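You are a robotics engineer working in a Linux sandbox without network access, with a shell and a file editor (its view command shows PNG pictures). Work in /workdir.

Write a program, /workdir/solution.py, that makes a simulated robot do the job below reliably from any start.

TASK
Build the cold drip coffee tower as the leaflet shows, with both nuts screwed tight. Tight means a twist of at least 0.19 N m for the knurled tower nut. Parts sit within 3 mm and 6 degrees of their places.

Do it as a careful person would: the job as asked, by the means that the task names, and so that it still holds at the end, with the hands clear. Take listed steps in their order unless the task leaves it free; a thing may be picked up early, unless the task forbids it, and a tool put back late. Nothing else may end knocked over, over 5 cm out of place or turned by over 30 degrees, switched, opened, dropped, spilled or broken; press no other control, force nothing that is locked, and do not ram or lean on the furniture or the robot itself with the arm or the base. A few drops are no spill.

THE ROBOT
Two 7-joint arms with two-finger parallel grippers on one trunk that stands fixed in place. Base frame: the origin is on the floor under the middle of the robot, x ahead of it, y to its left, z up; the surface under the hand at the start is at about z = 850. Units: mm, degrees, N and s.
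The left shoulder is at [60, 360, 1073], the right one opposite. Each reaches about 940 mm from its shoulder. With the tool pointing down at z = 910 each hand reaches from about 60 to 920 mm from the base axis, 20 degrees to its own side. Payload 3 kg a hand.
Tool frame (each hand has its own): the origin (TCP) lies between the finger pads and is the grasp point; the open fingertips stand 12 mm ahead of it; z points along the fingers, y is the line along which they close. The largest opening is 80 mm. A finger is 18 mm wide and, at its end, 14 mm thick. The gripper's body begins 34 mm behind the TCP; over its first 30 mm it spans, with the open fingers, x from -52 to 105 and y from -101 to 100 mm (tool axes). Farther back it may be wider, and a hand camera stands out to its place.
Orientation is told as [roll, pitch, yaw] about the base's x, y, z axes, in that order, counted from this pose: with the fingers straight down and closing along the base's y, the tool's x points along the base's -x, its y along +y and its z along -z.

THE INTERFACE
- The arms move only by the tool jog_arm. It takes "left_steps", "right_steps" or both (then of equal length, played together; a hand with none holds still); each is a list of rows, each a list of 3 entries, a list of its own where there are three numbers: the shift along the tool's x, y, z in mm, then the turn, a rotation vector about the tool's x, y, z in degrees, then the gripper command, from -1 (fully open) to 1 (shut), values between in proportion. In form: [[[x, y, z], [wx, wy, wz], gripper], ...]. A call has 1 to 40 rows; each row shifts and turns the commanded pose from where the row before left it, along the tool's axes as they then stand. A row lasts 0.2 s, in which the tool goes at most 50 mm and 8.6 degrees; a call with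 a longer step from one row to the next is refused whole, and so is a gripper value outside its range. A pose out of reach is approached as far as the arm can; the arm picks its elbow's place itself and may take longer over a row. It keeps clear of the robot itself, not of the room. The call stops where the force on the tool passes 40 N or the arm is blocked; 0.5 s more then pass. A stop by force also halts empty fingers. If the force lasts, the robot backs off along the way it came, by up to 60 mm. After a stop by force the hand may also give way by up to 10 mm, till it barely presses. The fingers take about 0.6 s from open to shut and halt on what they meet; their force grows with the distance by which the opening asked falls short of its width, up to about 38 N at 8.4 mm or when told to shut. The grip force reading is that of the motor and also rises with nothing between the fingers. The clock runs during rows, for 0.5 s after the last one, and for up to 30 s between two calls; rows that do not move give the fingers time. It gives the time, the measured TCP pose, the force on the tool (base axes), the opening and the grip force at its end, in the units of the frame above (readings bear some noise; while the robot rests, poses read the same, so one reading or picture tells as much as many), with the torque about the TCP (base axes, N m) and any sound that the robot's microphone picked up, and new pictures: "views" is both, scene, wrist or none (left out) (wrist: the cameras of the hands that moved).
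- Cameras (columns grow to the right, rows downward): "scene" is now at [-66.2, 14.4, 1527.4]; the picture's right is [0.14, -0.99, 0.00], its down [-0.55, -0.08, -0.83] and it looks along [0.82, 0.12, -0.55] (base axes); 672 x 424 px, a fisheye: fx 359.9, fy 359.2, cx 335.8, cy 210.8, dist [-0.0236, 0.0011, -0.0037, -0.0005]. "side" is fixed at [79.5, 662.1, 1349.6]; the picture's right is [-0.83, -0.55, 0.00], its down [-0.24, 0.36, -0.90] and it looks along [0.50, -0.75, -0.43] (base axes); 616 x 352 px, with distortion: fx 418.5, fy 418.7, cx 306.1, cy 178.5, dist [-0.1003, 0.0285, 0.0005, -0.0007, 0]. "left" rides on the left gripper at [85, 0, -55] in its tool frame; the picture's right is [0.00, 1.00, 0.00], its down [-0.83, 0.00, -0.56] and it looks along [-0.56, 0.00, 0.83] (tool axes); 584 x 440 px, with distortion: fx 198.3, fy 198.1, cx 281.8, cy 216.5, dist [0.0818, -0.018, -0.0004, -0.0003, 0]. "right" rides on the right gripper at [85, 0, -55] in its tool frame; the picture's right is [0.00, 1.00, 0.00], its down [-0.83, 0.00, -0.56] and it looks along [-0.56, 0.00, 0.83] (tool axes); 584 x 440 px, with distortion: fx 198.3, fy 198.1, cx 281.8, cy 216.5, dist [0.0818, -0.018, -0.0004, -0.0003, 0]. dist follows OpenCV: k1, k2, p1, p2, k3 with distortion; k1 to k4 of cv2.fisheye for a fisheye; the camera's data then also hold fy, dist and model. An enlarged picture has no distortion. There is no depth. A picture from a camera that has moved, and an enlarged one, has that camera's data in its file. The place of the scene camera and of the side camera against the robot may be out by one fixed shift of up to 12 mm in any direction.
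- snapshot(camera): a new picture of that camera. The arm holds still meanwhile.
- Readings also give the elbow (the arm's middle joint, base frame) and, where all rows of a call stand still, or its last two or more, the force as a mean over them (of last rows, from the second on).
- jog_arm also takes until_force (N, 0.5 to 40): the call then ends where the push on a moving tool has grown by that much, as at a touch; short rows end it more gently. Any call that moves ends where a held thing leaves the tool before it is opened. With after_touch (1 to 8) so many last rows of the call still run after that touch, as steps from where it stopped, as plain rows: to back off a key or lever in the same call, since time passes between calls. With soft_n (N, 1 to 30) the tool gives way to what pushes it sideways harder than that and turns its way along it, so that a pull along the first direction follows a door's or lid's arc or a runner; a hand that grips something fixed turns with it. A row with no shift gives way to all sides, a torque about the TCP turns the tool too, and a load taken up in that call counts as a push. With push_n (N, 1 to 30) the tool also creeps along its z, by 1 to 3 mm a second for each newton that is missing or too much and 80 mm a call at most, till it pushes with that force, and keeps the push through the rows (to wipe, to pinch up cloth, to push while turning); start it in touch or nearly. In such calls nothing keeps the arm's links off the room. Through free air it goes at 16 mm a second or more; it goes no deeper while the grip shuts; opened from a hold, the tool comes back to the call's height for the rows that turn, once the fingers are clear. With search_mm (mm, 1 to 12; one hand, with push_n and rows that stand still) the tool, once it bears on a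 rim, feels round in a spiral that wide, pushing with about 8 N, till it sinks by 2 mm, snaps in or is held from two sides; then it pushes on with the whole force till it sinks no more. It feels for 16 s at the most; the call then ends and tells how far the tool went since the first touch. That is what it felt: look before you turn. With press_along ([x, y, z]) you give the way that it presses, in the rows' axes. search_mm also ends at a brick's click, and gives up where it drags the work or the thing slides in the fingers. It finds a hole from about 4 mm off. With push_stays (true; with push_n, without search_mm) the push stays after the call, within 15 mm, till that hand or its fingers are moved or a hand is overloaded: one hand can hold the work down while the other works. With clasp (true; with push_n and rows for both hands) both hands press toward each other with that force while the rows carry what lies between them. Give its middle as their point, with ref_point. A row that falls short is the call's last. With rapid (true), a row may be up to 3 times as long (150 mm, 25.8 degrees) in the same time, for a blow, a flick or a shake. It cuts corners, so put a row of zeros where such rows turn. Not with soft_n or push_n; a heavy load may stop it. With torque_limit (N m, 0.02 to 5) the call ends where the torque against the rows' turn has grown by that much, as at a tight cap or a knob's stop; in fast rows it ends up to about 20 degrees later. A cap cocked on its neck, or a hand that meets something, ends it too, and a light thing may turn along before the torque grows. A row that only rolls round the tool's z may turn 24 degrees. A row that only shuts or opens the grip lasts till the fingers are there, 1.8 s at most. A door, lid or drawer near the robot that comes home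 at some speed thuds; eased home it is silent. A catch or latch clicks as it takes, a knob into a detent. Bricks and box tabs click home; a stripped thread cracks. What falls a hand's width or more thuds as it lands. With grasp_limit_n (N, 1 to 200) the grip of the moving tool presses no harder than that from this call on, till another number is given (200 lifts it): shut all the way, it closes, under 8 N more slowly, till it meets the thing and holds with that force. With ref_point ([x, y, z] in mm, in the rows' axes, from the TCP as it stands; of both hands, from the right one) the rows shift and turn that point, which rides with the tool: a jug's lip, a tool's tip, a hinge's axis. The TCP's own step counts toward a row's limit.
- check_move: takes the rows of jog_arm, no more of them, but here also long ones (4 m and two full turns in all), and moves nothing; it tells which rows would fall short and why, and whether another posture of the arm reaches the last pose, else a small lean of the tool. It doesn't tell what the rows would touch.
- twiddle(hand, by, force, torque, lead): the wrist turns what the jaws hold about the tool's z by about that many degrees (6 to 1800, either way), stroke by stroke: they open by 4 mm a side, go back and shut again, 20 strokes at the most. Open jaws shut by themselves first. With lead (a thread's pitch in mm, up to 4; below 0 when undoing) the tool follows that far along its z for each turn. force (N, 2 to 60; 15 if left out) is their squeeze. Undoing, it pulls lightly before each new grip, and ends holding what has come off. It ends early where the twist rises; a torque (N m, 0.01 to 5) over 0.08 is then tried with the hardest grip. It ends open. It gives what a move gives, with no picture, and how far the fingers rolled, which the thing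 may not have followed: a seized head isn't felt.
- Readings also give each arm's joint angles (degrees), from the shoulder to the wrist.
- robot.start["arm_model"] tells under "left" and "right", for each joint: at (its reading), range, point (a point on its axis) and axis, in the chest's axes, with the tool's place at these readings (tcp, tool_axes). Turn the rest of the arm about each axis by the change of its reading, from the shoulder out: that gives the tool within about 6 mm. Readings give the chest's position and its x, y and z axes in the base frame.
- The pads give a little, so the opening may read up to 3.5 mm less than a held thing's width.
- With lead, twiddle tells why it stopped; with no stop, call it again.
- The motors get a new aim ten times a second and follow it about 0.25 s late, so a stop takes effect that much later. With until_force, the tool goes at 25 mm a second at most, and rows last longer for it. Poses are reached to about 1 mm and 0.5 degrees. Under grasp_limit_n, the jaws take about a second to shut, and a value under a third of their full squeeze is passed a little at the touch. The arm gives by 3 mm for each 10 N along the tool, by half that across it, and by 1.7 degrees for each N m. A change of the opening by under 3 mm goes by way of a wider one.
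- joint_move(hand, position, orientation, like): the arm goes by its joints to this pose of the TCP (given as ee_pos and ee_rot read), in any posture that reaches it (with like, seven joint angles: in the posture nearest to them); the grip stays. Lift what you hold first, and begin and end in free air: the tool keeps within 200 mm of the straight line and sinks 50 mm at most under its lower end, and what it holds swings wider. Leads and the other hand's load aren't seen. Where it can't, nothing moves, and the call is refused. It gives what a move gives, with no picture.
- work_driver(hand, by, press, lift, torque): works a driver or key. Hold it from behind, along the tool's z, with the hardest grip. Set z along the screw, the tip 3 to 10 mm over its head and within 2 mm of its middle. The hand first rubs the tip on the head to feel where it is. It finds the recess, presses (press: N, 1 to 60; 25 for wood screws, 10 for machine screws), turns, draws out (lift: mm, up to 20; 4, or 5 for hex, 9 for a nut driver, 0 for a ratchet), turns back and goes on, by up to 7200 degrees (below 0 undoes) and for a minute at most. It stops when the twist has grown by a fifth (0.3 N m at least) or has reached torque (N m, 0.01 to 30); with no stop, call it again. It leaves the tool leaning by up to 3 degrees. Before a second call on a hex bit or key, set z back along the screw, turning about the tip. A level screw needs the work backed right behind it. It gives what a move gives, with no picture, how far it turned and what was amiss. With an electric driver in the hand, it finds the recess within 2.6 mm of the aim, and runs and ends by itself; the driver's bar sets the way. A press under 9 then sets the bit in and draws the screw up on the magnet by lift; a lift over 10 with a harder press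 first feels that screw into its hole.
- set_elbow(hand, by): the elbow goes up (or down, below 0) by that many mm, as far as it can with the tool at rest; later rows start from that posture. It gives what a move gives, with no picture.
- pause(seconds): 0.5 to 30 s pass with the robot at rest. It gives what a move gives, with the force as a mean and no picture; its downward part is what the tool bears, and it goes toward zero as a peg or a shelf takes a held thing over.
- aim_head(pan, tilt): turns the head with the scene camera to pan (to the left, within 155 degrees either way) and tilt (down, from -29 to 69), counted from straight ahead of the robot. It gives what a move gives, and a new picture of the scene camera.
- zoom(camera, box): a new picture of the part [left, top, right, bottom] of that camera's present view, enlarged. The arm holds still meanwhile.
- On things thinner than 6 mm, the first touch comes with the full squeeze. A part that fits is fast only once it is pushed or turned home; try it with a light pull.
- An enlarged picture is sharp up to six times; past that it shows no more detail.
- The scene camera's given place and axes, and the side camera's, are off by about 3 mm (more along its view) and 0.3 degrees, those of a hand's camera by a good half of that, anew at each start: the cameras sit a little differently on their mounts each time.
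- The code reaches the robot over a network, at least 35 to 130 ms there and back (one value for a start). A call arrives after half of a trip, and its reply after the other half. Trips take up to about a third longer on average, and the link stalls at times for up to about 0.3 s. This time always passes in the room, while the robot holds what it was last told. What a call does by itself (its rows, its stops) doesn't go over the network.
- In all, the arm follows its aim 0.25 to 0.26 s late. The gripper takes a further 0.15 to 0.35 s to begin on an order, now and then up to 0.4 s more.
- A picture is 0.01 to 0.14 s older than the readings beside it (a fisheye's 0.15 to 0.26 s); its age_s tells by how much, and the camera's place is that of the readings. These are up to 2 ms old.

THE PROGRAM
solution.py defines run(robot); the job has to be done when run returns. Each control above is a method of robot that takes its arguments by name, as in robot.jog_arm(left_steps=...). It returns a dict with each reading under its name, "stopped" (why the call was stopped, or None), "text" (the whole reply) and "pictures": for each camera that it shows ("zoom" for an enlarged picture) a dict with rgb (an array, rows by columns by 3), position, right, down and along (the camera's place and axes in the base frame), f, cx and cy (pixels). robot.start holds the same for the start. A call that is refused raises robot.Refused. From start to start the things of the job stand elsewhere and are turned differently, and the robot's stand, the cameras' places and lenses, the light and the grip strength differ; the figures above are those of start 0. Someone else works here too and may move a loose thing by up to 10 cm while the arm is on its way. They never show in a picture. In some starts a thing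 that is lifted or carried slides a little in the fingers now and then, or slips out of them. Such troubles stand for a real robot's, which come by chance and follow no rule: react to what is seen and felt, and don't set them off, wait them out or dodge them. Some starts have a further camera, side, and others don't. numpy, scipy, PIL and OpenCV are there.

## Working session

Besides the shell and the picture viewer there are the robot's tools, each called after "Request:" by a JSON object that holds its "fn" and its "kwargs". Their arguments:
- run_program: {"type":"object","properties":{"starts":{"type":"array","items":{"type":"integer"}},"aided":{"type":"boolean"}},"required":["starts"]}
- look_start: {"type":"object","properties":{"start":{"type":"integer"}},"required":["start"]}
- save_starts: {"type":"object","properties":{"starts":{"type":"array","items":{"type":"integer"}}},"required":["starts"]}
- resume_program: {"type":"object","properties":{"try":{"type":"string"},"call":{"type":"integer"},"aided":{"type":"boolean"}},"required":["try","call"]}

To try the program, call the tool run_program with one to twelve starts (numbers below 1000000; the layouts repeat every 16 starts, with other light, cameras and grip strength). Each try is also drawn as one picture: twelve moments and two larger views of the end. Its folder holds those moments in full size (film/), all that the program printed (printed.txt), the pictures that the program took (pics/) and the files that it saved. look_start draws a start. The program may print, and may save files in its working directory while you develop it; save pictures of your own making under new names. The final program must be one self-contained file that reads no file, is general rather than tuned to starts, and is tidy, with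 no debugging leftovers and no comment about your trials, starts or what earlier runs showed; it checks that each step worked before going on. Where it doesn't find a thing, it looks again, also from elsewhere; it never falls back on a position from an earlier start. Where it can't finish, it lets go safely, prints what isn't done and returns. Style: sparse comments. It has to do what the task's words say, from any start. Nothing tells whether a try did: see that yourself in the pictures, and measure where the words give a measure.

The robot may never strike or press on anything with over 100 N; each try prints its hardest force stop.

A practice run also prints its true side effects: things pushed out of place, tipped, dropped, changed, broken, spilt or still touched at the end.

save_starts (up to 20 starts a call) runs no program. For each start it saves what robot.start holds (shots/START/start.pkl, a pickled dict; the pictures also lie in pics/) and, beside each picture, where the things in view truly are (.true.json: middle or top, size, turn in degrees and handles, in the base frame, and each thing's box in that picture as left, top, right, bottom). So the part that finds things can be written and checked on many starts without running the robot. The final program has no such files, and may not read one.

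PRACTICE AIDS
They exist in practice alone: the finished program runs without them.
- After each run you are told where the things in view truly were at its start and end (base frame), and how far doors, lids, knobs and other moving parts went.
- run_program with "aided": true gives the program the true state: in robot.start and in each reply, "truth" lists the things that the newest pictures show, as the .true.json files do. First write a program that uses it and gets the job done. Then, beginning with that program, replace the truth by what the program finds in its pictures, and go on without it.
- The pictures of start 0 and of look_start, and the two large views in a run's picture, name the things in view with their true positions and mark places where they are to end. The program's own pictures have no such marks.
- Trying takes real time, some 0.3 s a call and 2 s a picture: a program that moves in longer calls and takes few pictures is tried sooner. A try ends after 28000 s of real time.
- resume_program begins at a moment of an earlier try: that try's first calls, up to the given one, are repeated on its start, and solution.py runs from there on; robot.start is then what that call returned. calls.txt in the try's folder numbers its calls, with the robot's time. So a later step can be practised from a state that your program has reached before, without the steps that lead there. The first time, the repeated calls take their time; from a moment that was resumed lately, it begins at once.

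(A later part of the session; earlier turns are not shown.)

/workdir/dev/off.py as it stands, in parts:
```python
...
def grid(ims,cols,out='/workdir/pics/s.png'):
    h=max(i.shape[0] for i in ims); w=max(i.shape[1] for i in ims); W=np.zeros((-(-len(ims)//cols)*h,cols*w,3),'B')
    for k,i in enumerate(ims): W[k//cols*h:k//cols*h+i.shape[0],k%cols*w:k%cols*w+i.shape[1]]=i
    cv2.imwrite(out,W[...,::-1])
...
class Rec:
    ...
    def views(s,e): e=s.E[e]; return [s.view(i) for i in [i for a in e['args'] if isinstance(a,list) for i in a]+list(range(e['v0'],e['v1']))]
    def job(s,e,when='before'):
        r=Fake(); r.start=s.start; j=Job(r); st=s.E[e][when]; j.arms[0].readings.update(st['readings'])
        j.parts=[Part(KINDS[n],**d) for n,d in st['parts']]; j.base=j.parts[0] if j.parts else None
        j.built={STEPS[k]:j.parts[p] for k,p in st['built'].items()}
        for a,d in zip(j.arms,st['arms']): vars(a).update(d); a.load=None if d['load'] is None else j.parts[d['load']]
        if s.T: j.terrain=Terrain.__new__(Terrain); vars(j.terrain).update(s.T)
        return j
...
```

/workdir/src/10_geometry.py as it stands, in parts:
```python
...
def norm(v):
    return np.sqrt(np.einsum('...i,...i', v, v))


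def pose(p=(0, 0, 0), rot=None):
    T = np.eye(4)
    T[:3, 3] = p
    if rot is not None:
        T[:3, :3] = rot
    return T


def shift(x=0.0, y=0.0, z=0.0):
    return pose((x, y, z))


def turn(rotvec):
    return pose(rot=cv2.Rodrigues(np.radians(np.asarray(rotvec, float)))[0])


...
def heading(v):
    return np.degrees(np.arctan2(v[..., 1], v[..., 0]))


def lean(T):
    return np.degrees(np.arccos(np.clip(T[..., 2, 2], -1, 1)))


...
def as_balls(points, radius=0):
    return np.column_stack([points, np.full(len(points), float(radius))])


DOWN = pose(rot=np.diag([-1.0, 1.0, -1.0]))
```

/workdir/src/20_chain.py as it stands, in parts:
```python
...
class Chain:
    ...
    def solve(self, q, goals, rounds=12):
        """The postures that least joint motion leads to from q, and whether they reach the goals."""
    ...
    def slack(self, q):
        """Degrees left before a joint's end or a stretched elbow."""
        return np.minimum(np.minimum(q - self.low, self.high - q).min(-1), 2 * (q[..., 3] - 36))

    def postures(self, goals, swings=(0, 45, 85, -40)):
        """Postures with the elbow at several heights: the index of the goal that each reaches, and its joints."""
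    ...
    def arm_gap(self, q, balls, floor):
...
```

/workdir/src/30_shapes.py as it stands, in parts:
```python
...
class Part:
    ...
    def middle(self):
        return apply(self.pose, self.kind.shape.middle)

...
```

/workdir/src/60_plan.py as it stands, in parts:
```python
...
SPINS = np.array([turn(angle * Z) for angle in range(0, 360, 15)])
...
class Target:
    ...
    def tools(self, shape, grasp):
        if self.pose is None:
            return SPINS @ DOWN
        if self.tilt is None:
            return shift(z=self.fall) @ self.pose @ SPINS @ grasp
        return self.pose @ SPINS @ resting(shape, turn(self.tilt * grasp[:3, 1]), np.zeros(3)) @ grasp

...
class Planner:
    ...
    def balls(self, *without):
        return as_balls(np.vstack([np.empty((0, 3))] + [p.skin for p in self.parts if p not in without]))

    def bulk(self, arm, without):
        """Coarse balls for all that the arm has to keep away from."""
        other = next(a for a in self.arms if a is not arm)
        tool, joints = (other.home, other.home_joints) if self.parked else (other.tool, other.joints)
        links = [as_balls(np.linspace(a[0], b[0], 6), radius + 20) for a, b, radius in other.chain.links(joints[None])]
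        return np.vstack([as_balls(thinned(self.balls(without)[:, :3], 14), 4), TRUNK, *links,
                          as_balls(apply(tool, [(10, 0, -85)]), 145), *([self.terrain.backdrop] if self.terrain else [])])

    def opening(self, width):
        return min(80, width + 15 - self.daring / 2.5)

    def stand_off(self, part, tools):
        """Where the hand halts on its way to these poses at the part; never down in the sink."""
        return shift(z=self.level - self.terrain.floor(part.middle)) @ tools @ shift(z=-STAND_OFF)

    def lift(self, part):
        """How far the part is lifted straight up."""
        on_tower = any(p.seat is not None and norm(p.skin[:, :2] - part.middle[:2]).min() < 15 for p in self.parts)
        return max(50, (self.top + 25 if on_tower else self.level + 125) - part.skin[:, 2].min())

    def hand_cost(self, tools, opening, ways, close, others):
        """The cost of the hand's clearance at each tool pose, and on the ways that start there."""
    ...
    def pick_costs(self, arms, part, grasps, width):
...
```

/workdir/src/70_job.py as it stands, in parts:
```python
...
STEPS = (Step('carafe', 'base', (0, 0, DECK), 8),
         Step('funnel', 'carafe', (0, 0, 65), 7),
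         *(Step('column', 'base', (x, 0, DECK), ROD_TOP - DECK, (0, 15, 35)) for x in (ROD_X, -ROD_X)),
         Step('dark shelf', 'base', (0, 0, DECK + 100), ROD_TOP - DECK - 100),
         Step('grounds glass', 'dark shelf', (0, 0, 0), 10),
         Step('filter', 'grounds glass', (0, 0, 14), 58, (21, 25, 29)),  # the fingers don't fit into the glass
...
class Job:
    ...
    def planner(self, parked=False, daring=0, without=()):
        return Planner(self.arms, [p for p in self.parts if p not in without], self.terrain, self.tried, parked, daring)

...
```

```bash
cd /workdir; W=200 dev/lg 032_start219 | grep -n -A28 "step' 6" | head -50; cat dev/why3.py; cat dev/off.py
```

```text
63: 308 377.8 > fit_in E92 ('step' 6 'filter')
64- 308 377.8 < choose_grip right part [841.2 -74.9 850.] lean 0.0 yaw 0.0 grasp [-0.7 -0.4 50.9] lean 165.0 yaw -150.0 tool [840.5 -75.3 900.9] lean 165.0 yaw -150.0 q [-4. 53. 38. 65. -32. 57. 3.]
65- 311 381.8 < observe True d[-0.23 -0.45 0.33] r[-0.01 0.01 0.] [840.9 -75.4 850.4] lean 0.0 yaw 0.0 
66- 313 384.9 < observe True d[0.06 0.04 -0.16] r[-0.02 0.05 -0.] [841. -75.3 850.2] lean 0.1 yaw 0.0 
67- 317 392.3 ! pick Trouble('the fingers missed the filter')
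68- 317 392.3 ! fit_in Trouble('the fingers missed the filter')
69: 317 392.3 > fit_in E98 ('step' 6 'filter')
70- 317 392.3 < choose_grip right part [841. -75.3 850.2] lean 0.1 yaw 0.0 grasp [-0.7 -0.4 50.9] lean 165.0 yaw 30.0 tool [840.4 -75.7 901.1] lean 165.1 yaw 30.0 q [-4. 53. 38. 65. -32. 57. -177.]
71- 321 401.7 < observe False d[0. 0. 0.] r[0. -0. -0.] [841. -75.3 850.2] lean 0.1 yaw 0.0 
72- 329 413.7 < search_near 
73: 329 413.7 > fit_in E104 ('step' 6 'filter')
74- 336 435.8 < search_near 
75- 336 435.8 ! choose_grip Trouble('the filter cannot be gripped where it was seen')
76- 336 435.8 ! fit_in Trouble('the filter cannot be gripped where it was seen')
77: 336 435.8 > fit_in E108 ('step' 6 'filter')
78- 342 459.3 < search_near 
79- 342 459.3 ! choose_grip Trouble('the filter cannot be gripped where it was seen')
80- 342 459.3 ! fit_in Trouble('the filter cannot be gripped where it was seen')
81: 342 459.3 > fit_in E112 ('step' 6 'filter')
82- 348 483.6 < search_near 
83- 348 483.6 ! choose_grip Trouble('the filter cannot be gripped where it was seen')
84- 348 483.6 ! fit_in Trouble('the filter cannot be gripped where it was seen')
85: 348 483.6 > fit_in E116 ('step' 6 'filter')
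86- 354 507.3 < search_near 
87- 354 507.3 ! choose_grip Trouble('the filter cannot be gripped where it was seen')
88- 354 507.3 ! fit_in Trouble('the filter cannot be gripped where it was seen')
89: 354 507.3 > fit_in E120 ('step' 6 'filter')
90- 360 531.0 < search_near 
91- 360 531.0 ! choose_grip Trouble('the filter cannot be gripped where it was seen')
92- 360 531.0 ! fit_in Trouble('the filter cannot be gripped where it was seen')
93: 360 531.0 > fit_in E124 ('step' 6 'filter')
94- 366 554.7 < search_near 
95- 366 554.7 ! choose_grip Trouble('the filter cannot be gripped where it was seen')
96- 366 554.7 ! fit_in Trouble('the filter cannot be gripped where it was seen')
97: 366 554.7 > fit_in E128 ('step' 6 'filter')
98- 372 577.8 < search_near 
99- 372 577.8 ! choose_grip Trouble('the filter cannot be gripped where it was seen')
100- 372 577.8 ! fit_in Trouble('the filter cannot be gripped where it was seen')
101: 372 577.8 > fit_in E132 ('step' 6 'filter')
102- 378 600.7 < search_near 
103- 378 600.7 ! choose_grip Trouble('the filter cannot be gripped where it was seen')
104- 378 600.7 ! fit_in Trouble('the filter cannot be gripped where it was seen')
105: 378 600.7 > fit_in E136 ('step' 6 'filter')
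106- 384 624.0 < search_near 
107- 384 624.0 ! choose_grip Trouble('the filter cannot be gripped where it was seen')
108- 384 624.0 ! fit_in Trouble('the filter cannot be gripped where it was seen')
109: 384 624.0 > fit_in E140 ('step' 6 'filter')
110- 390 647.8 < search_near 
111- 390 647.8 ! choose_grip Trouble('the filter cannot be gripped where it was seen')
112- 390 647.8 ! fit_in Trouble('the filter cannot be gripped where it was seen')
exec(open('/workdir/dev/off.py').read())
R=Rec(sys.argv[1]); e=int(sys.argv[2]); j=R.job(e); st=STEPS[R.E[e]['args'][0][1]]
part=next(p for p in j.loose if p.kind.name==st.name); pl=j.planner(True,14)
spin=heading(part.pose[2,:3]); width,height=part.kind.grips[0]
for pitch in (-90,-60,60,90):
    grasp=turn(spin*Z)@shift(z=height)@turn(pitch*Y)@DOWN@shift(z=-3); tools=part.pose@SPINS@grasp
    ways=[tools@shift(z=-b) for b in (15,40,80)]+[shift(z=50)@tools]
    hc=pl.hand_cost(tools,pl.opening(width),ways,as_balls(part.skin),pl.balls(part))
    g2=hand_gap(tools,hand_boxes(width+3),as_balls(part.skin))
    for i in np.flatnonzero(np.isfinite(hc)):
      if i in (0,12):
       for a in j.arms:
        idx,q=a.chain.postures(tools[i:i+1]); o=[]
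        for T in (tools[i],pl.stand_off(part,tools[i]),shift(z=pl.lift(part))@tools[i]):
            if len(q):
                q2,ok=a.chain.solve(q,np.tile(T,(len(q),1,1))); o.append((ok*1,a.chain.slack(q2).round(),a.chain.arm_gap(q2,pl.bulk(a,part),pl.level+20).round()))
        print(pitch,i,round(g2[i],1),a.side,len(q),*[' '.join(map(str,x))+' |' for x in o])
import glob,pickle,time,sys
for f in sorted(glob.glob('/workdir/src/*.py')): exec(compile(open(f).read(),f,'exec'))
def cam_of(p): return pose(p['position'],Rotation.from_matrix(np.transpose([p['right'],p['down'],p['along']])).as_matrix())
def mkview(l,cast=(0,0)):
    p=l['pic']; return View(cv2.imdecode(p['rgb'],1),l['tool']@CAMERA_MOUNT,p['f'],(p['cx'],p['cy']),l['tool'],80,cast)
def survey(s):
    d=pickle.load(open(f'/workdir/data/c{s}.pkl','rb')); V=[]; d['cast']={}
    for h in('left','right'):
        v=[top_view([mkview(l) for l in d['log'] if l['hand']==h and l['tag']==f'survey{k}'],850) for k in range(3)]
        d['cast'][h]=c=counter_cast(v)
        for x in v: x.cast=c
        V+=v
    return d,V
SH={'tower base':BASE,'glass carafe':CARAFE,'carafe funnel':FUNNEL,'brass column':COLUMN,'dark shelf':DARK_SHELF,'pale shelf':PALE_SHELF,'grounds glass':GLASS,'filter disc':FILTER,'drip spreader':SPREADER,'drip valve':VALVE,'tank bung':BUNG,'water tank':TANK,'tank lid':LID}
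def truth_pose(t): return shift(t['centre'][0],t['centre'][1],t['foot_top_z'][0])@turn([0,0,t['yaw']])@(shift(0,7.5) if 'valve' in t['name'] else np.eye(4))
def draw(view,items,crop=None,size=300,gain=1.5,step=2):
    im=np.clip(view.rgb*float(gain),0,255).astype('B')
    if crop is None: k=size/im.shape[1]; o=np.zeros(2); hh=int(im.shape[0]*k)
    else:
        r=crop[1]*view.scale(crop[0]); o=view.project(crop[0])-r; k=size/2/r; hh=size
    im=cv2.warpAffine(im,np.array([[k,0,-o[0]*k],[0,k,-o[1]*k]]),(size,hh),flags=cv2.INTER_CUBIC)
    for sh,T in items:
        L=Outline(sh,T,view,step)
        for p,s in zip((L.uv-o)*k,L.support()): cv2.circle(im,(int(p[0]*8),int(p[1]*8)),7,(0,255,0) if s>.3 else (255,0,0),-1,cv2.LINE_AA,3)
    return im
def grid(ims,cols,out='/workdir/pics/s.png'):
    h=max(i.shape[0] for i in ims); w=max(i.shape[1] for i in ims); W=np.zeros((-(-len(ims)//cols)*h,cols*w,3),'B')
    for k,i in enumerate(ims): W[k//cols*h:k//cols*h+i.shape[0],k%cols*w:k%cols*w+i.shape[1]]=i
    cv2.imwrite(out,W[...,::-1])
np.set_printoptions(suppress=True,linewidth=200,precision=2)
LAY=(0,1,2,3,4,5,6,7,8,9,10,12,13)
def cached(s):
    V,t=pickle.load(open(f'/tmp/v{s}.pkl','rb')); return [View(v[0].astype('f'),*v[1:]) for v in V],t
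PAL=dict(black=(0,0,0),steel=(0,0,255),cream=(255,255,255),glass=(0,255,0),walnut=(120,60,20),beech=(255,160,120),brass=(255,220,0),red=(255,0,0),tray=(0,160,200))
def tones_pic(v):
    im=np.full(v.rgb.shape,128,'B')
    for t,c in PAL.items(): im[v.tones[t]>0]=c
    return im
def seen_in(name,minscale=1.4,maxtilt=0):
    cal=pickle.load(open('/workdir/data/cal.pkl','rb')); G=[]
    for s in LAY:
        d=pickle.load(open(f'/workdir/data/c{s}.pkl','rb'))
        for t in [t for t in d['truth'] if t['name']==name and t['tilt']<=maxtilt][:1]:
            T=truth_pose(t); V=[]
            for l in d['log']:
                p=l['pic']; C=l['tool']@CAMERA_MOUNT; C=nudged(C,C,cal[s,l['hand']]); v=View(None,C,p['f'],(p['cx'],p['cy']),l['tool'],80,(0,0))
                uv=v.project(apply(T,SH[name].skin))
                if (uv>0).all() and (uv<(584,443)).all() and v.scale(T[:3,3])>minscale: v.rgb=cv2.imdecode(p['rgb'],1); V.append(v)
            if V: G.append(dict(V=V,T=T))
    return G
Terrain.sink=np.array([766.,-615,850])
class Fake:
    class Refused(Exception): pass
class Rec:
    def __init__(s,run):
        s.d=d=glob.glob(f'/workdir/runs/{run}')[0]; s.E,s.T=pickle.load(open(d+'/episodes.pkl','rb')); s.start=pickle.load(open(d+'/start.pkl','rb'))
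        s.V=[v for f in sorted(glob.glob(d+'/views*.pkl')) for v in pickle.load(open(f,'rb'))]
    def view(s,i): v=s.V[i]; w=View(cv2.imdecode(v[0],1),*v[1:7]); w.truth=v[7]; w.id=i; return w
    def views(s,e): e=s.E[e]; return [s.view(i) for i in [i for a in e['args'] if isinstance(a,list) for i in a]+list(range(e['v0'],e['v1']))]
    def job(s,e,when='before'):
        r=Fake(); r.start=s.start; j=Job(r); st=s.E[e][when]; j.arms[0].readings.update(st['readings'])
        j.parts=[Part(KINDS[n],**d) for n,d in st['parts']]; j.base=j.parts[0] if j.parts else None
        j.built={STEPS[k]:j.parts[p] for k,p in st['built'].items()}
        for a,d in zip(j.arms,st['arms']): vars(a).update(d); a.load=None if d['load'] is None else j.parts[d['load']]
        if s.T: j.terrain=Terrain.__new__(Terrain); vars(j.terrain).update(s.T)
        return j
def setq(arm,q):
    T=arm.chain.forward(q[None])[0][0]; arm.readings.update({arm.side+'_joint angles':q,arm.side+'_ee_pos':T[:3,3],arm.side+'_ee_rot':Rotation.from_matrix((T@DOWN)[:3,:3]).as_euler('xyz',True)})
```

```bash
cd /workdir && W=200 dev/lg 032_start219 308 330; cat > /tmp/w.py <<'EOF'
exec(open('/workdir/dev/off.py').read())
R=Rec('032_start219')
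for e in (104,108,112):
    j=R.job(e); print([(p.middle.round(),round(lean(p.pose))) for p in j.loose if p.kind.name=='filter'])
j=R.job(104)
for p in j.parts: print(p.kind.name,p.middle.round())
grid([cv2.resize(v.rgb,(480,360)) for e in (95,96,101,102) for v in R.views(e)][:8],4)
EOF
python3 /tmp/w.py; sed -n '/^class Terrain/,$p' src/45_find.py
```

```text
 308 377.8 . jog_a r 9 [653.4 25.4 1199.5] [0.2 0.7 40.2] F [0.7 -0.1 0.3] T [-0.02 0.03 -0.02] w 59.4 
 308 377.8 < refit_tower True d[0.04 -0.34 0.14] r[0.02 0.02 0.02] [652.9 26. 850.] lean 0.1 yaw -4.2
 308 377.8 > inspect E90 right ('step' 5 'grounds glass') ('part' 17 'grounds glass') [101]
 308 377.8 < inspect True [0.4 -0.5 124.3] lean 0.1 yaw 0.0 
 308 377.8 < fit_in 
 308 377.8 > recover E91 ('step' 6 'filter')
 308 377.8 < recover 
 308 377.8 > fit_in E92 ('step' 6 'filter')
 308 377.8 > choose_grip E93 ('step' 6 'filter')
 308 377.8 < choose_grip right part [841.2 -74.9 850.] lean 0.0 yaw 0.0 grasp [-0.7 -0.4 50.9] lean 165.0 yaw -150.0 tool [840.5 -75.3 900.9] lean 165.0 yaw -150.0 q [-4. 53. 38. 65. -32. 57. 3.]
 308 377.8 > pick E94 
 309 380.0 . joint r 0 [737.2 -115.6 1258.2] [-0.1 -14.9 29.9] F [0.0 -0.5 -0.8] T [0.01 0.02 0.0] w 59.4 
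 310 381.8 . joint r 0 [822.6 -85.7 978.0] [0.0 -15.1 29.9] F [-0.3 -0.1 0.0] T [-0.01 -0.02 0.02] w 59.4 
 311 381.8 fit filter 0.94
 311 381.8 < observe True d[-0.23 -0.45 0.33] r[-0.01 0.01 0.] [840.9 -75.4 850.4] lean 0.0 yaw 0.0 
 312 384.9 . jog_a r 12 {'uf': 4} [832.4 -80.9 936.4] [0.0 -15.1 29.9] F [-0.8 -0.4 -0.1] T [0.0 -0.01 0.03] w 27.6 
 313 384.9 fit filter 0.96
 313 384.9 < observe True d[0.06 0.04 -0.16] r[-0.02 0.05 -0.] [841. -75.3 850.2] lean 0.1 yaw 0.0 
 314 387.8 . jog_a r 10 {'uf': 4} [840.2 -75.4 900.6] [0.0 -15.1 29.9] F [0.0 0.0 0.7] T [0.02 0.0 -0.01] w 27.6 
 315 389.0 . jog_a r 1 [840.2 -75.4 900.6] [0.0 -15.1 29.9] F [0.5 0.5 -0.5] T [-0.03 -0.02 -0.02] w 0.0 
 316 390.2 . jog_a r 1 [840.2 -75.4 900.6] [0.0 -15.1 29.9] F [0.6 -0.1 -1.1] T [-0.03 -0.01 -0.03] w 26.9 
 317 392.3 . jog_a r 8 [823.9 -84.7 977.4] [0.0 -15.1 30.0] F [-0.5 -0.7 0.2] T [0.03 -0.01 -0.03] w 26.9 
 317 392.3 ! pick Trouble('the fingers missed the filter')
 317 392.3 ! fit_in Trouble('the fingers missed the filter')
 317 392.3 > recover E97 ('step' 6 'filter')
 317 392.3 < recover 
 317 392.3 > fit_in E98 ('step' 6 'filter')
 317 392.3 > choose_grip E99 ('step' 6 'filter')
 317 392.3 < choose_grip right part [841. -75.3 850.2] lean 0.1 yaw 0.0 grasp [-0.7 -0.4 50.9] lean 165.0 yaw 30.0 tool [840.4 -75.7 901.1] lean 165.1 yaw 30.0 q [-4. 53. 38. 65. -32. 57. -177.]
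 317 392.3 > pick E100 
 318 395.8 . joint r 0 [655.0 -146.5 1308.1] [-10.8 -10.5 75.8] F [0.0 0.5 0.2] T [-0.01 0.01 -0.02] w 26.9 
 319 399.9 . joint r 0 [737.9 -116.2 1258.1] [0.2 15.0 -149.9] F [0.5 0.2 0.1] T [0.01 0.0 0.03] w 26.9 
 320 401.7 . joint r 0 [822.8 -86.2 978.0] [0.1 14.8 -150.1] F [0.2 0.2 -0.2] T [0.0 0.02 0.01] w 26.9 
 321 401.7 fit filter 0.00
 321 401.7 < observe False d[0. 0. 0.] r[0. -0. -0.] [841. -75.3 850.2] lean 0.1 yaw 0.0 
 322 402.7 . jog_a r 1 [822.8 -86.3 978.2] [0.1 14.9 -150.1] F [-0.8 0.7 -0.4] T [0.02 0.0 -0.01] w 26.9 
 322 402.7 > search_near E102 right ('part' 14 'filter')
 323 404.7 . joint r 0 [737.9 -116.7 1257.7] [0.1 14.6 -150.3] F [0.1 -0.3 0.0] T [0.0 0.01 0.0] w 26.9 
 324 407.0 . joint r 0 [780.3 -164.3 1107.4] [-15.4 23.2 -168.0] F [0.7 -0.3 0.4] T [0.0 0.02 -0.03] w 26.9 
 326 410.9 . joint r 0 [721.0 -147.7 1137.4] [-17.8 -10.9 75.4] F [-0.8 -0.4 0.4] T [0.01 0.04 0.02] w 26.9 
 328 413.7 . joint r 0 [712.6 -74.8 1142.6] [0.1 -15.7 -0.1] F [0.7 1.0 -1.3] T [0.0 0.03 -0.01] w 26.9 
 329 413.7 < search_near 
 329 413.7 < pick False
 329 413.7 < fit_in 
 329 413.7 > recover E103 ('step' 6 'filter')
 329 413.7 < recover 
 329 413.7 > fit_in E104 ('step' 6 'filter')
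 329 413.7 > choose_grip E105 ('step' 6 'filter')
 329 413.7 > search_near E106 right ('part' 18 'filter')
 330 429.5 . joint r 0 [768.1 -92.1 1119.9] [-32.3 4.6 107.1] F [0.7 0.6 0.7] T [0.02 0.01 -0.02] w 26.9 
[(array([924., -20., 875.]), 0)]
[(array([924., -20., 874.]), 0)]
[(array([924., -20., 874.]), 0)]
base [653.  26. 979.]
valve [ 455. -174.  882.]
funnel [654.  26. 948.]
lid [ 586. -299.  871.]
bung [444. 301. 864.]
nut [505. 481. 859.]
tank [ 833. -205.  897.]
column [693. 182. 909.]
pale shelf [523. 255. 873.]
nut [522.  -3. 859.]
dark shelf [653.  26. 979.]
column [591.  31. 924.]
column [716.  22. 924.]
column [693. 232. 909.]
spreader [ 790. -318.  858.]
carafe [653.  26. 910.]
grounds glass [ 653.   26. 1010.]
holder [ 458. -225.  871.]
filter [924. -20. 875.]
class Terrain:
    """The heights of the trays, and of whatever else is on the counter but is not one of the parts."""

    def __init__(self, views, ground, parts):
        self.ground, self.level = ground, ground[0, 0, 2]
        covered = np.zeros(ground.shape[:2], 'B')
        for part in parts:
            cv2.fillConvexPoly(covered, cv2.convexHull(self.cells(part.skin)[:, ::-1].astype(np.int32)), 1)
        self.heights = np.zeros(covered.shape, 'f')
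        tray = (tone_map(views, ['tray'], ground + TRAY * Z) > 0.55).astype('B')
        tray = cv2.morphologyEx(cv2.morphologyEx(tray, cv2.MORPH_OPEN, np.ones((4, 4))), cv2.MORPH_CLOSE, np.ones((9, 9)))
        for contour in cv2.findContours(tray, cv2.RETR_EXTERNAL, cv2.CHAIN_APPROX_SIMPLE)[0]:
            if cv2.contourArea(contour) > 1500:
                box = np.rint(cv2.boxPoints(cv2.minAreaRect(contour))).astype(np.int32)
                cv2.fillConvexPoly(self.heights, box, TRAY)
                for ends in sorted(zip(box, np.roll(box, 1, 0)), key=lambda side: norm(side[0] - side[1]))[:2]:
                    cv2.line(self.heights, *ends, 2 * TRAY, 2)
        for part in parts:
            if part.kind.shape in (DARK_SHELF, PALE_SHELF):
                self.heights[tuple(self.cells(apply(part.pose, SHELF_RESTS)).T)] = part.skin[:, 2].min() + 1 - self.level
            elif part.kind.shape is COLUMN and abs(part.pose[2, 2]) > 0.9:
                self.heights[tuple(self.cells(part.middle[None])[0])] = PEG_TOP
        steel = tone_map(views, ['sink'], ground)
        strips = cv2.blur(steel, (31, 153), borderType=cv2.BORDER_CONSTANT)
        rim = strips[:, :-31] - strips[:, 31:]
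        self.sink = ground[np.unravel_index(rim.argmax(), rim.shape)] - (8, 170, 0)
        self.heights[(self.from_sink(ground) < 0) & (self.heights == 0)] = -BOWL_DEPTH
        self.other, standing = np.zeros(covered.shape, 'f'), cv2.dilate(covered, np.ones((7, 7))) == 0
        standing &= (self.heights == 0) & (cv2.blur(steel, (15, 15)) < 0.5)
        self.bare = (tone_map(views, ['counter', 'tray'], ground) > 0.25) | (self.heights == TRAY)
        for height in (10, 30, 60, 100, 150):
            standing &= tone_map(views, ['counter', 'tray'], ground + 0.6 * height * Z) < 0.1
            self.other[cv2.morphologyEx(standing.astype('B'), cv2.MORPH_OPEN, np.ones((7, 7))) > 0] = height

    def cells(self, points):
        index = np.rint((points - self.ground[0, 0])[:, :2] / norm(self.ground[1, 0] - self.ground[0, 0]))
        return np.clip(index, 0, np.subtract(self.ground.shape[:2], 1)).astype(int)

    def from_sink(self, points):
        """How far outside the sink's opening the points are."""
        return norm(np.maximum(np.abs(points - self.sink)[..., :2] - BOWL + BOWL_CORNER, 0)) - BOWL_CORNER

    def floor(self, point):
        return self.level - BOWL_DEPTH * (point[2] < self.level)

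    def floors(self, part):
        """The heights of what lies under and right beside the part."""
        near = norm((self.ground - part.middle)[..., :2]) < part.kind.shape.radius + 5
        return self.level + np.unique([*self.heights[near], self.heights[tuple(self.cells(part.middle[None])[0])]])

    @cached_property
    def front(self):
        """How near to the robot the counter is known to reach."""
        return self.ground[self.heights != 0, 0].min()

    @cached_property
    def relief(self):
        return as_balls((self.ground + self.heights[..., None] * Z)[self.heights > 0])

    @cached_property
    def bowl(self):
        """The sink's walls and the counter round it."""
        points = ground_grid(self.sink - 330, self.sink + 330, self.level, 15)
        out = self.from_sink(points)
        walls = [points[np.abs(out + depth / 5) < 11] - depth * Z for depth in range(0, BOWL_DEPTH, 15)]
        return as_balls(np.vstack([points[out > 0] + 15 * Z, *walls]), 5)

    @cached_property
    def clutter(self):
        walls = [self.ground[(self.other >= h) & (cv2.erode(self.other, np.ones((3, 3))) < h + 15)] + h * Z
                 for h in range(10, 150, 15)]
        return as_balls(thinned(np.vstack(walls), 12))

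    @cached_property
    def backdrop(self):
        """The leaning leaflet (the widest thing at the back), the tall things beside it, the wall and the tap."""
        xs, ys = self.ground[:, 0, 0], self.ground[0, :, 1]
        things = cv2.morphologyEx(((self.other > 0) & (xs[:, None] > 650)).astype('B'), cv2.MORPH_CLOSE, np.ones((1, 11)))
        things[-1, :3] = 1
        _, labels, stats, _ = cv2.connectedComponentsWithStats(things)
        leaflet = labels == 1 + stats[1:, cv2.CC_STAT_WIDTH].argmax()
        feet = np.where(leaflet, xs[:, None], np.inf).min(0)
        wall = np.median(feet[leaflet.any(0)]) + 105
        fronts = np.where((self.other > 100) & ~leaflet & (xs[:, None] > wall - 165), xs[:, None], np.inf).min(0)
        balls = []
        for y, height in itertools.product(range(-800, 801, 24), range(10, 640, 24)):
            near = np.abs(ys - y) < 15
            x = min((feet[near] + height / 2).min(initial=wall), fronts[near].min(initial=wall) if height < 250 else wall)
            balls += [(deeper + 15, y, self.level + height, 17) for deeper in np.arange(x, wall + 1, 40)]
        tap = self.sink[:2] + along_polygon(TAP, 25)[0]
        return np.vstack([balls, *(as_balls(raised(tap, self.level + height), 30) for height in range(0, 331, 30))])

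    def free_spots(self, radius, parts, wish, count):
        """Flat, bare places with room around them, each with its cost; wish gives a cost for any point."""
        free = self.bare & (cv2.dilate(self.heights, np.ones((3, 3))) == self.heights)
        free &= self.ground[..., 0] >= self.front
        empty = np.ones(free.shape, 'B')
        for part in parts:
            empty[tuple(self.cells(part.skin).T)] = 0
        edge, room = (3 * cv2.distanceTransform(mask.astype('B'), cv2.DIST_L2, 5) - radius for mask in (free, empty))
        cost = np.where((edge > 12) & (room > 22), wish(self.ground) + np.maximum(80 - room, 0) / 10, np.inf)
        spots = []
        while len(spots) < count and np.isfinite(cost).any():
            index = np.unravel_index(cost.argmin(), cost.shape)
            spots.append((self.ground[index] + self.heights[index] * Z, cost[index]))
            cost[norm(self.ground - self.ground[index]) < 70] = np.inf
        return spots

    def even(self, points):
        cells = tuple(self.cells(points).T)
        return np.ptp(self.heights[cells]) == 0 and not self.other[cells].any()
```

View /workdir/runs/032_start219/film.png

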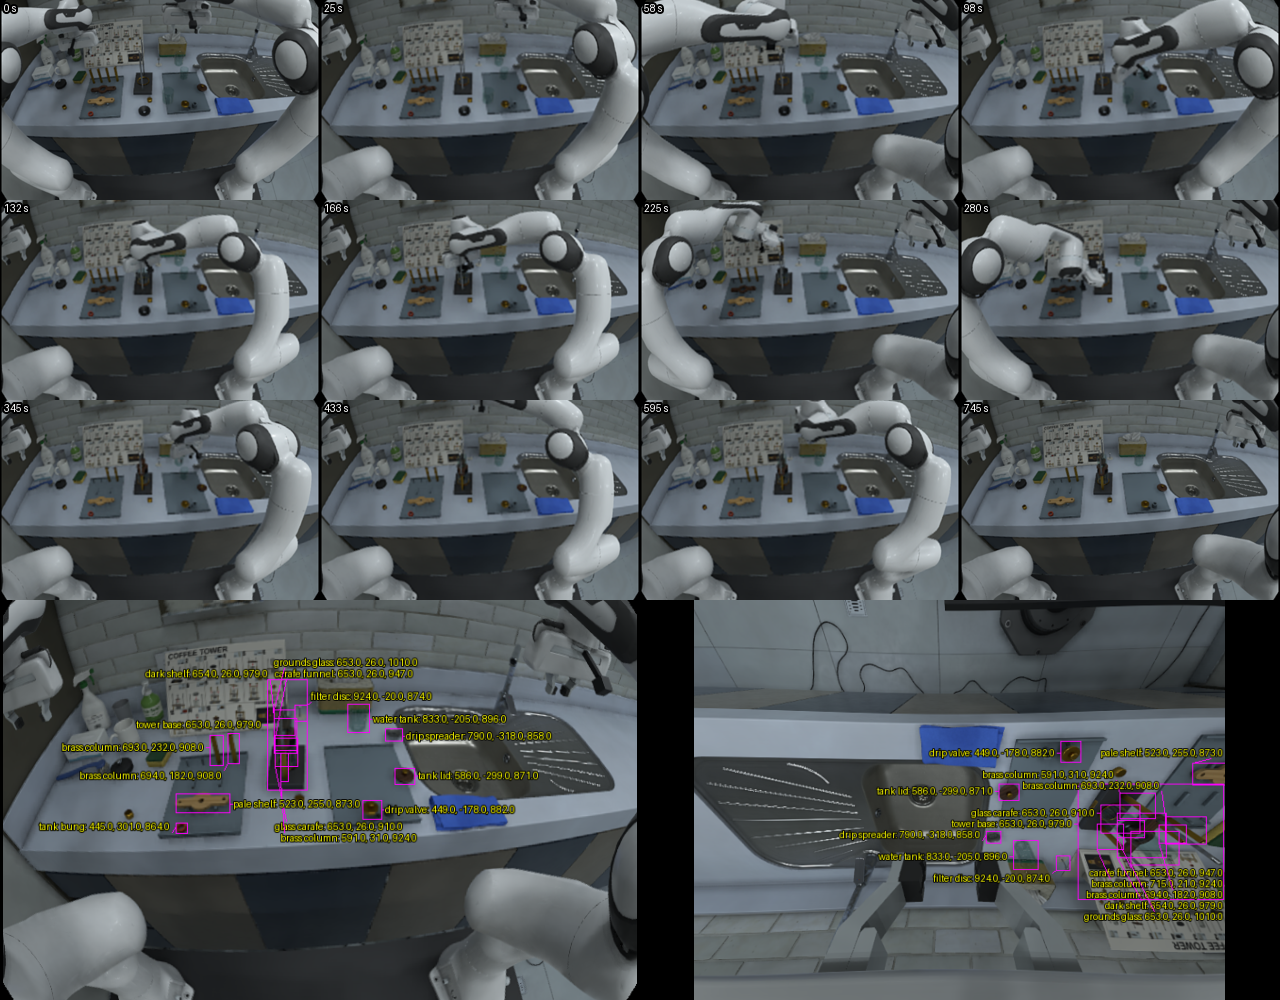

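```bash
cd /workdir && cat src/20_chain.py; grep -n "Kind(" -A1 src/45_find.py src/30_shapes.py | cut -c1-220 | head -50
```

```text
# ---------------------------------------------------------------- the arm's shape and kinematics

HAND_BODY = np.array([
    [[-21, -102, -118], [21, 102, -34]], [[-29, -45, -115], [29, 45, -75]], [[-53, -17, -85], [-20, 17, -45]],
    [[74, -14, -89], [112, 14, -51]], [[20, -7, -102], [85, 7, -68]], [[-26, -92, -157], [26, 92, -113]],
    [[-38, -60, -165], [38, 60, -113]]], float)
CAMERA_MOUNT = shift(85, 0, -55) @ turn(-34.216 * Y) @ turn(90 * Z)


def hand_boxes(width):
    """Boxes (low and high corner, tool frame) of the hand; the first two are the pads."""
    boxes = []
    for half, y0, y1, z0, z1 in ((9, 0, 14.5, -6, 12), (10, 9, 21, -16, -6), (10.5, 11, 26.5, -34, -16)):
        y0, y1 = y0 + width / 2, y1 + width / 2
        boxes += [[[-half, y0, z0], [half, y1, z1]], [[-half, -y1, z0], [half, -y0, z1]]]
    return np.concatenate([boxes, HAND_BODY])


def hand_gap(tools, boxes, balls):
    """Least distance from the hand, at each tool pose, to the balls (x, y, z, radius)."""
    gaps = np.full(len(tools), 99.0)
    mid, half = (a.T[..., None].astype('f') for a in (boxes.mean(1), np.ptp(boxes, axis=1) / 2))
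    centres, radii = np.ascontiguousarray(balls.T[:3], 'f'), balls[:, 3].astype('f')
    for i, T in enumerate(np.float32(tools)):
        p = T[:3, :3].T @ (centres - T[:3, 3:])
        near = (np.abs(p - np.float32([[30], [0], [-140]])) - radii < [[120], [135], [190]]).all(0)
        if near.any():
            p = np.ascontiguousarray(p[:, near])
            squares = (np.maximum(np.abs(p[:, None] - mid) - half, 0) ** 2).sum(0).min(0)
            wrist = np.maximum(np.hypot(*p[:2]) - 45, 0) ** 2 + np.maximum(np.abs(p[2] + 201) - 89, 0) ** 2
            gaps[i] = min(99, (np.sqrt(np.minimum(squares, wrist)) - radii[near]).min())
    return gaps


def segment_gap(a, b, points):
    """Distances (segments by points) from the segments a-b to the points."""
    ab = b - a
    rel = points[None] - a[:, None]
    s = np.clip(np.einsum('nmk,nk->nm', rel, ab) / (ab * ab).sum(1)[:, None], 0, 1)
    return norm(rel - s[..., None] * ab[:, None])


class Chain:
    """Kinematics of one arm, for many postures at once."""

    def __init__(self, start, side):
        model, chest = start['arm_model'][side], pose(start['chest position'], np.transpose(start['chest axes']))
        self.at = np.array(model['at'])
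        self.low, self.high = np.transpose(model['range'])
        self.points = apply(chest, model['point'])
        self.axes = unit(model['axis']) @ chest[:3, :3].T
        self.tool = chest @ pose(model['tcp'], Rotation.from_matrix(np.transpose(model['tool_axes'])).as_matrix())
        self.inward = 1 if side == 'right' else -1

    def forward(self, q):
        rot, origin = np.tile(np.eye(3), (len(q), 1, 1)), np.zeros((len(q), 3))
        points, axes = [], []
        for point, axis, angle in zip(self.points, self.axes, np.radians(q - self.at).T[..., None, None]):
            points.append(rot @ point + origin)
            axes.append(rot @ axis)
            K = np.cross(np.eye(3), axis)
            rot = rot @ (np.eye(3) + np.sin(angle) * K + (1 - np.cos(angle)) * (K @ K))
            origin = points[-1] - rot @ point
        T = np.tile(np.eye(4), (len(q), 1, 1))
        T[:, :3, :3], T[:, :3, 3] = rot, origin
        return T @ self.tool, np.stack(points, 1), np.stack(axes, 1)

    def solve(self, q, goals, rounds=12):
        """The postures that least joint motion leads to from q, and whether they reach the goals."""
        q, miss = np.array(q, float), np.zeros(len(q))
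        todo = np.arange(len(q))
        for _ in range(rounds):
            T, points, axes = self.forward(q[todo])
            spin = np.radians(rotvec(goals[todo, :3, :3] @ T[:, :3, :3].transpose(0, 2, 1)))
            error = np.hstack([(goals[todo, :3, 3] - T[:, :3, 3]) / 400, spin])
            J = np.concatenate([np.cross(axes, T[:, None, :3, 3] - points) / 400, axes], 2)
            step = (J @ np.linalg.solve(J.transpose(0, 2, 1) @ J + 1e-3 * np.eye(6), error[..., None]))[..., 0]
            q[todo] += np.degrees(step / np.maximum(1, np.abs(step).max(1, keepdims=True) / 0.5))
            miss[todo] = norm(error)
            todo = todo[miss[todo] > 1e-3]
            if not len(todo):
                break
        return q, miss < 3e-3

    def slack(self, q):
        """Degrees left before a joint's end or a stretched elbow."""
        return np.minimum(np.minimum(q - self.low, self.high - q).min(-1), 2 * (q[..., 3] - 36))

    def postures(self, goals, swings=(0, 45, 85, -40)):
        """Postures with the elbow at several heights: the index of the goal that each reaches, and its joints."""
        index = np.repeat(np.arange(len(goals)), len(swings))
        swing = np.tile(swings, len(goals))
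        wrists = goals[index, :3, 3] - 207 * goals[index, :3, 2] - self.points[0]
        q = np.tile([0.0, 15, 0, 95, 0, 75, 0], (len(index), 1))
        q[:, 0] = self.inward * heading(wrists)
        q += swing[:, None] * np.array([-0.7, 0, 1, 0, -0.4, 0, 0]) + np.abs(swing)[:, None] * np.eye(7)[1] * 0.3
        T, _, axes = self.forward(q)
        roll = heading(np.einsum('nki,nk->ni', T[:, :3, :3], goals[index, :3, 0]))
        q[:, 6] += roll * np.sign((axes[:, 6] * T[:, :3, 2]).sum(1))
        q, reached = self.solve(q, goals[index], 25)
        middle = (self.low + self.high) / 2
        q = middle + wrap(q - middle)
        good = reached & (self.slack(q) > 8)
        return index[good], q[good]

    def links(self, q):
        """The arm above the hand as capsules (ends and radius)."""
        _, points, axes = self.forward(q)
        shoulder, elbow, wrist = points[:, 1], points[:, 3], points[:, 5]
        fore = axes[:, 4] * np.sign((axes[:, 4] * (wrist - elbow)).sum(1, keepdims=True))
        side = axes[:, 5] * self.inward
        return [(shoulder, elbow, 72), (elbow - 55 * axes[:, 3], elbow + 55 * axes[:, 3], 62),
                (wrist - 384 * fore, wrist - 225 * fore, 58), (wrist - 220 * fore + 45 * side, wrist + 80 * side, 50),
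                (wrist - 12 * side, wrist + 85 * side, 57)]

    def arm_gap(self, q, balls, floor):
        gap = np.full(len(q), 99.0)
        for a, b, radius in self.links(q)[1:]:
            gap = np.minimum(gap, np.minimum(a[:, 2], b[:, 2]) - radius - floor)
            ends = np.vstack([a, b])
            reach = radius + 40 + balls[:, 3:]
            near = balls[((balls[:, :3] > ends.min(0) - reach) & (balls[:, :3] < ends.max(0) + reach)).all(1)]
            for i in range(0, len(q) if len(near) else 0, 200):
                d = segment_gap(a[i:i + 200], b[i:i + 200], near[:, :3]) - near[:, 3] - radius
                gap[i:i + 200] = np.minimum(gap[i:i + 200], d.min(1))
        return gap


src/30_shapes.py:177:    Kind('base', BASE, 0.54, (), period=180),
src/30_shapes.py:178:    Kind('holder', HOLDER, 0.5, ()),
src/30_shapes.py:179:    Kind('carafe', CARAFE, 0.38, ((58, 61), (58, 66), (58, 70), (58, 38), (58, 10)), (90, 180)),
src/30_shapes.py:180:    Kind('funnel', FUNNEL, 0.54, ((58.8, 16.2), (58.8, 19), (58.8, 11), (58.8, 4)), (18, 180)),
src/30_shapes.py:181:    Kind('column', COLUMN, 0.53, ((14.6, 89), (14.6, 95), (14.6, 72), (14.6, 45), (14.6, 12)), (90,), reversible=True),
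src/30_shapes.py:182:    Kind('dark shelf', DARK_SHELF, 0.5, ((60, 7), (60, 11), (60, 13)), period=180, reversible=True),
src/30_shapes.py:183:    Kind('pale shelf', PALE_SHELF, 0.6, ((60, 7), (60, 11), (60, 13)), period=180, reversible=True),
src/30_shapes.py:184:    Kind('grounds glass', GLASS, 0.31, ((50, 61), (50, 66), (50, 70), (50, 38), (50, 20)), (90, 180)),
src/30_shapes.py:185:    Kind('filter', FILTER, 0.5, ((12, 48), (12, 44), (42, 2)), (109,)),
src/30_shapes.py:186:    Kind('spreader', SPREADER, 0.5, ((52.6, 16.2), (52.6, 19), (52.6, 11), (52.6, 4)), (18, 180)),
src/30_shapes.py:187:    Kind('nut', NUT, 0.56, ((25.4, 13), (25.4, 16), (25.4, 19), (25.4, 9), (25.4, 4)), (24, 90, 180)),
src/30_shapes.py:188:    Kind('valve', VALVE, 0.47, ((16, 45), (16, 48), (16, 50), (40, 32), (13.2, 13)), (28, 53, 90, 131, 180), 360),
src/30_shapes.py:189:    Kind('bung', BUNG, 0.62, ((27.6, 11), (27.6, 13.5), (27.6, 16), (27.6, 6)), (24, 90), reversible=True),
src/30_shapes.py:190:    Kind('tank', TANK, 0.27, ((58, 81), (58, 86), (58, 90), (58, 50), (58, 22)), (90, 180)),
src/30_shapes.py:191:    Kind('lid', LID, 0.5, ((15.4, 24), (15.4, 27.5), (59, 10)), (18, 147, 180)))}
src/30_shapes.py-192-
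```

```bash
cd /workdir && cat > dev/why4.py <<'EOF'
exec(open('/workdir/dev/off.py').read())
R=Rec(sys.argv[1]); e=int(sys.argv[2]); j=R.job(e); st=STEPS[R.E[e]['args'][0][1]]
part=next(p for p in j.loose if p.kind.name==st.name); pl=j.planner(True,14)
print(part.kind.grips)
spin=heading(part.pose[2,:3])*(lean(part.pose)>8)
for width,height in part.kind.grips[:2]:
  for pitch in (-90,-75,-60,-45,-30,30,45,60,75,90):
    grasp=turn(spin*Z)@shift(z=height)@turn(pitch*Y)@DOWN@shift(z=-3); tools=part.pose@SPINS@grasp
    ways=[tools@shift(z=-b) for b in (15,40,80)]+[shift(z=50)@tools]
    hc=pl.hand_cost(tools,pl.opening(width),ways,as_balls(part.skin),pl.balls(part))
    line=f'{height} {pitch}: hand ok {np.isfinite(hc).sum()}'
    for a,(c,_) in zip(j.arms,pl.pick_costs(j.arms,part,SPINS@grasp,width)):
        idx,q=a.chain.postures(tools)
        line+=f' | {a.side} reach {sorted(set(idx.tolist()))} both {sorted(set(i for i in idx.tolist() if np.isfinite(hc[i])))} pick {np.flatnonzero(np.isfinite(c))}'
        for i in sorted(set(i for i in idx.tolist() if np.isfinite(hc[i])))[:3]:
            qq=q[idx==i][:2]; o=[]
            for T in (tools[i],pl.stand_off(part,tools[i]),shift(z=pl.lift(part))@tools[i]):
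                q2,ok=a.chain.solve(qq,np.tile(T,(len(qq),1,1))); o.append((ok*1,a.chain.slack(q2).round(),a.chain.arm_gap(q2,pl.bulk(a,part),pl.level+20).round()))
            if len(sys.argv)>3: print('     ',a.side,i,*[' '.join(map(str,x))+' |' for x in o])
    print(line)
EOF
python3 dev/why4.py 032_start219 104
```

```text
((12, 48), (12, 44), (42, 2))
48 -90: hand ok 0 | left reach [] both [] pick [] | right reach [] both [] pick []
48 -75: hand ok 0 | left reach [] both [] pick [] | right reach [] both [] pick []
48 -60: hand ok 0 | left reach [] both [] pick [] | right reach [] both [] pick []
48 -45: hand ok 0 | left reach [] both [] pick [] | right reach [] both [] pick []
48 -30: hand ok 0 | left reach [] both [] pick [] | right reach [] both [] pick []
48 30: hand ok 0 | left reach [] both [] pick [] | right reach [] both [] pick []
48 45: hand ok 0 | left reach [] both [] pick [] | right reach [] both [] pick []
48 60: hand ok 0 | left reach [] both [] pick [] | right reach [] both [] pick []
48 75: hand ok 0 | left reach [] both [] pick [] | right reach [] both [] pick []
48 90: hand ok 0 | left reach [] both [] pick [] | right reach [] both [] pick []
44 -90: hand ok 0 | left reach [] both [] pick [] | right reach [] both [] pick []
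44 -75: hand ok 0 | left reach [] both [] pick [] | right reach [] both [] pick []
44 -60: hand ok 0 | left reach [] both [] pick [] | right reach [] both [] pick []
44 -45: hand ok 0 | left reach [] both [] pick [] | right reach [] both [] pick []
44 -30: hand ok 0 | left reach [] both [] pick [] | right reach [] both [] pick []
44 30: hand ok 0 | left reach [] both [] pick [] | right reach [] both [] pick []
44 45: hand ok 0 | left reach [] both [] pick [] | right reach [] both [] pick []
44 60: hand ok 0 | left reach [] both [] pick [] | right reach [] both [] pick []
44 75: hand ok 0 | left reach [] both [] pick [] | right reach [] both [] pick []
44 90: hand ok 0 | left reach [] both [] pick [] | right reach [] both [] pick []
```

```bash
cd /workdir && cat > /tmp/w.py <<'EOF'
exec(open('/workdir/dev/off.py').read())
R=Rec('032_start219')
j=R.job(104); part=next(p for p in j.loose if p.kind.name=='filter'); print(part.pose); pl=j.planner(True,14)
b=j.terrain.backdrop; print(b[(abs(b[:,1]+20)<60)&(b[:,2]<1000)&(b[:,0]<960)])
for a in j.arms:
  print(a.chain.points[:2],a.chain.low,a.chain.high)
  for pitch in (30,45,60,75,85):
    grasp=shift(z=48)@turn(pitch*Y)@DOWN@shift(z=-3); tools=part.pose@SPINS@grasp
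    w=tools[:,:3,3]-207*tools[:,:3,2]-a.chain.points[1]
    print(pitch,norm(w).min(), [ (d,len(a.chain.postures(shift(-d)@tools)[0])) for d in (0,10,20,30,50,80)])
EOF
python3 /tmp/w.py
```

```text
[[  1.     0.     0.   924.1 ]
 [ -0.     1.     0.   -19.62]
 [ -0.    -0.     1.   850.05]
 [  0.     0.     0.     1.  ]]
[[878.    16.   859.84  17.  ]
 [918.    16.   859.84  17.  ]
 [958.    16.   859.84  17.  ]
 [890.    16.   883.84  17.  ]
 [930.    16.   883.84  17.  ]
 [902.    16.   907.84  17.  ]
 [942.    16.   907.84  17.  ]
 [914.    16.   931.84  17.  ]
 [954.    16.   931.84  17.  ]
 [926.    16.   955.84  17.  ]
 [938.    16.   979.84  17.  ]]
[[  60.07  359.99 1072.9 ]
 [  60.07  359.99 1072.9 ]] [-164.  -99. -164.    6. -164.  -33. -209.] [164.  99. 164. 174. 164. 179. 119.]
30 839.5117529472165 [(0, 0), (10, 0), (20, 0), (30, 0), (50, 0), (80, 15)]
45 796.7713150852152 [(0, 0), (10, 0), (20, 0), (30, 4), (50, 14), (80, 20)]
60 766.4406690022238 [(0, 0), (10, 0), (20, 2), (30, 10), (50, 20), (80, 29)]
75 752.1777903147477 [(0, 0), (10, 0), (20, 0), (30, 5), (50, 16), (80, 18)]
85 752.624720702714 [(0, 0), (10, 0), (20, 0), (30, 3), (50, 12), (80, 19)]
[[  59.93 -360.01 1072.9 ]
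 [  59.93 -360.01 1072.9 ]] [-164.  -99. -164.    6. -164.  -33. -209.] [164.  99. 164. 174. 164. 179. 119.]
30 824.6337438306643 [(0, 0), (10, 0), (20, 0), (30, 0), (50, 13), (80, 21)]
45 781.9246557928154 [(0, 0), (10, 0), (20, 9), (30, 12), (50, 17), (80, 26)]
60 751.6676915294687 [(0, 0), (10, 5), (20, 14), (30, 20), (50, 25), (80, 27)]
75 737.5482860383003 [(0, 0), (10, 3), (20, 12), (30, 16), (50, 20), (80, 19)]
85 738.1323533573893 [(0, 0), (10, 2), (20, 11), (30, 11), (50, 16), (80, 18)]
```

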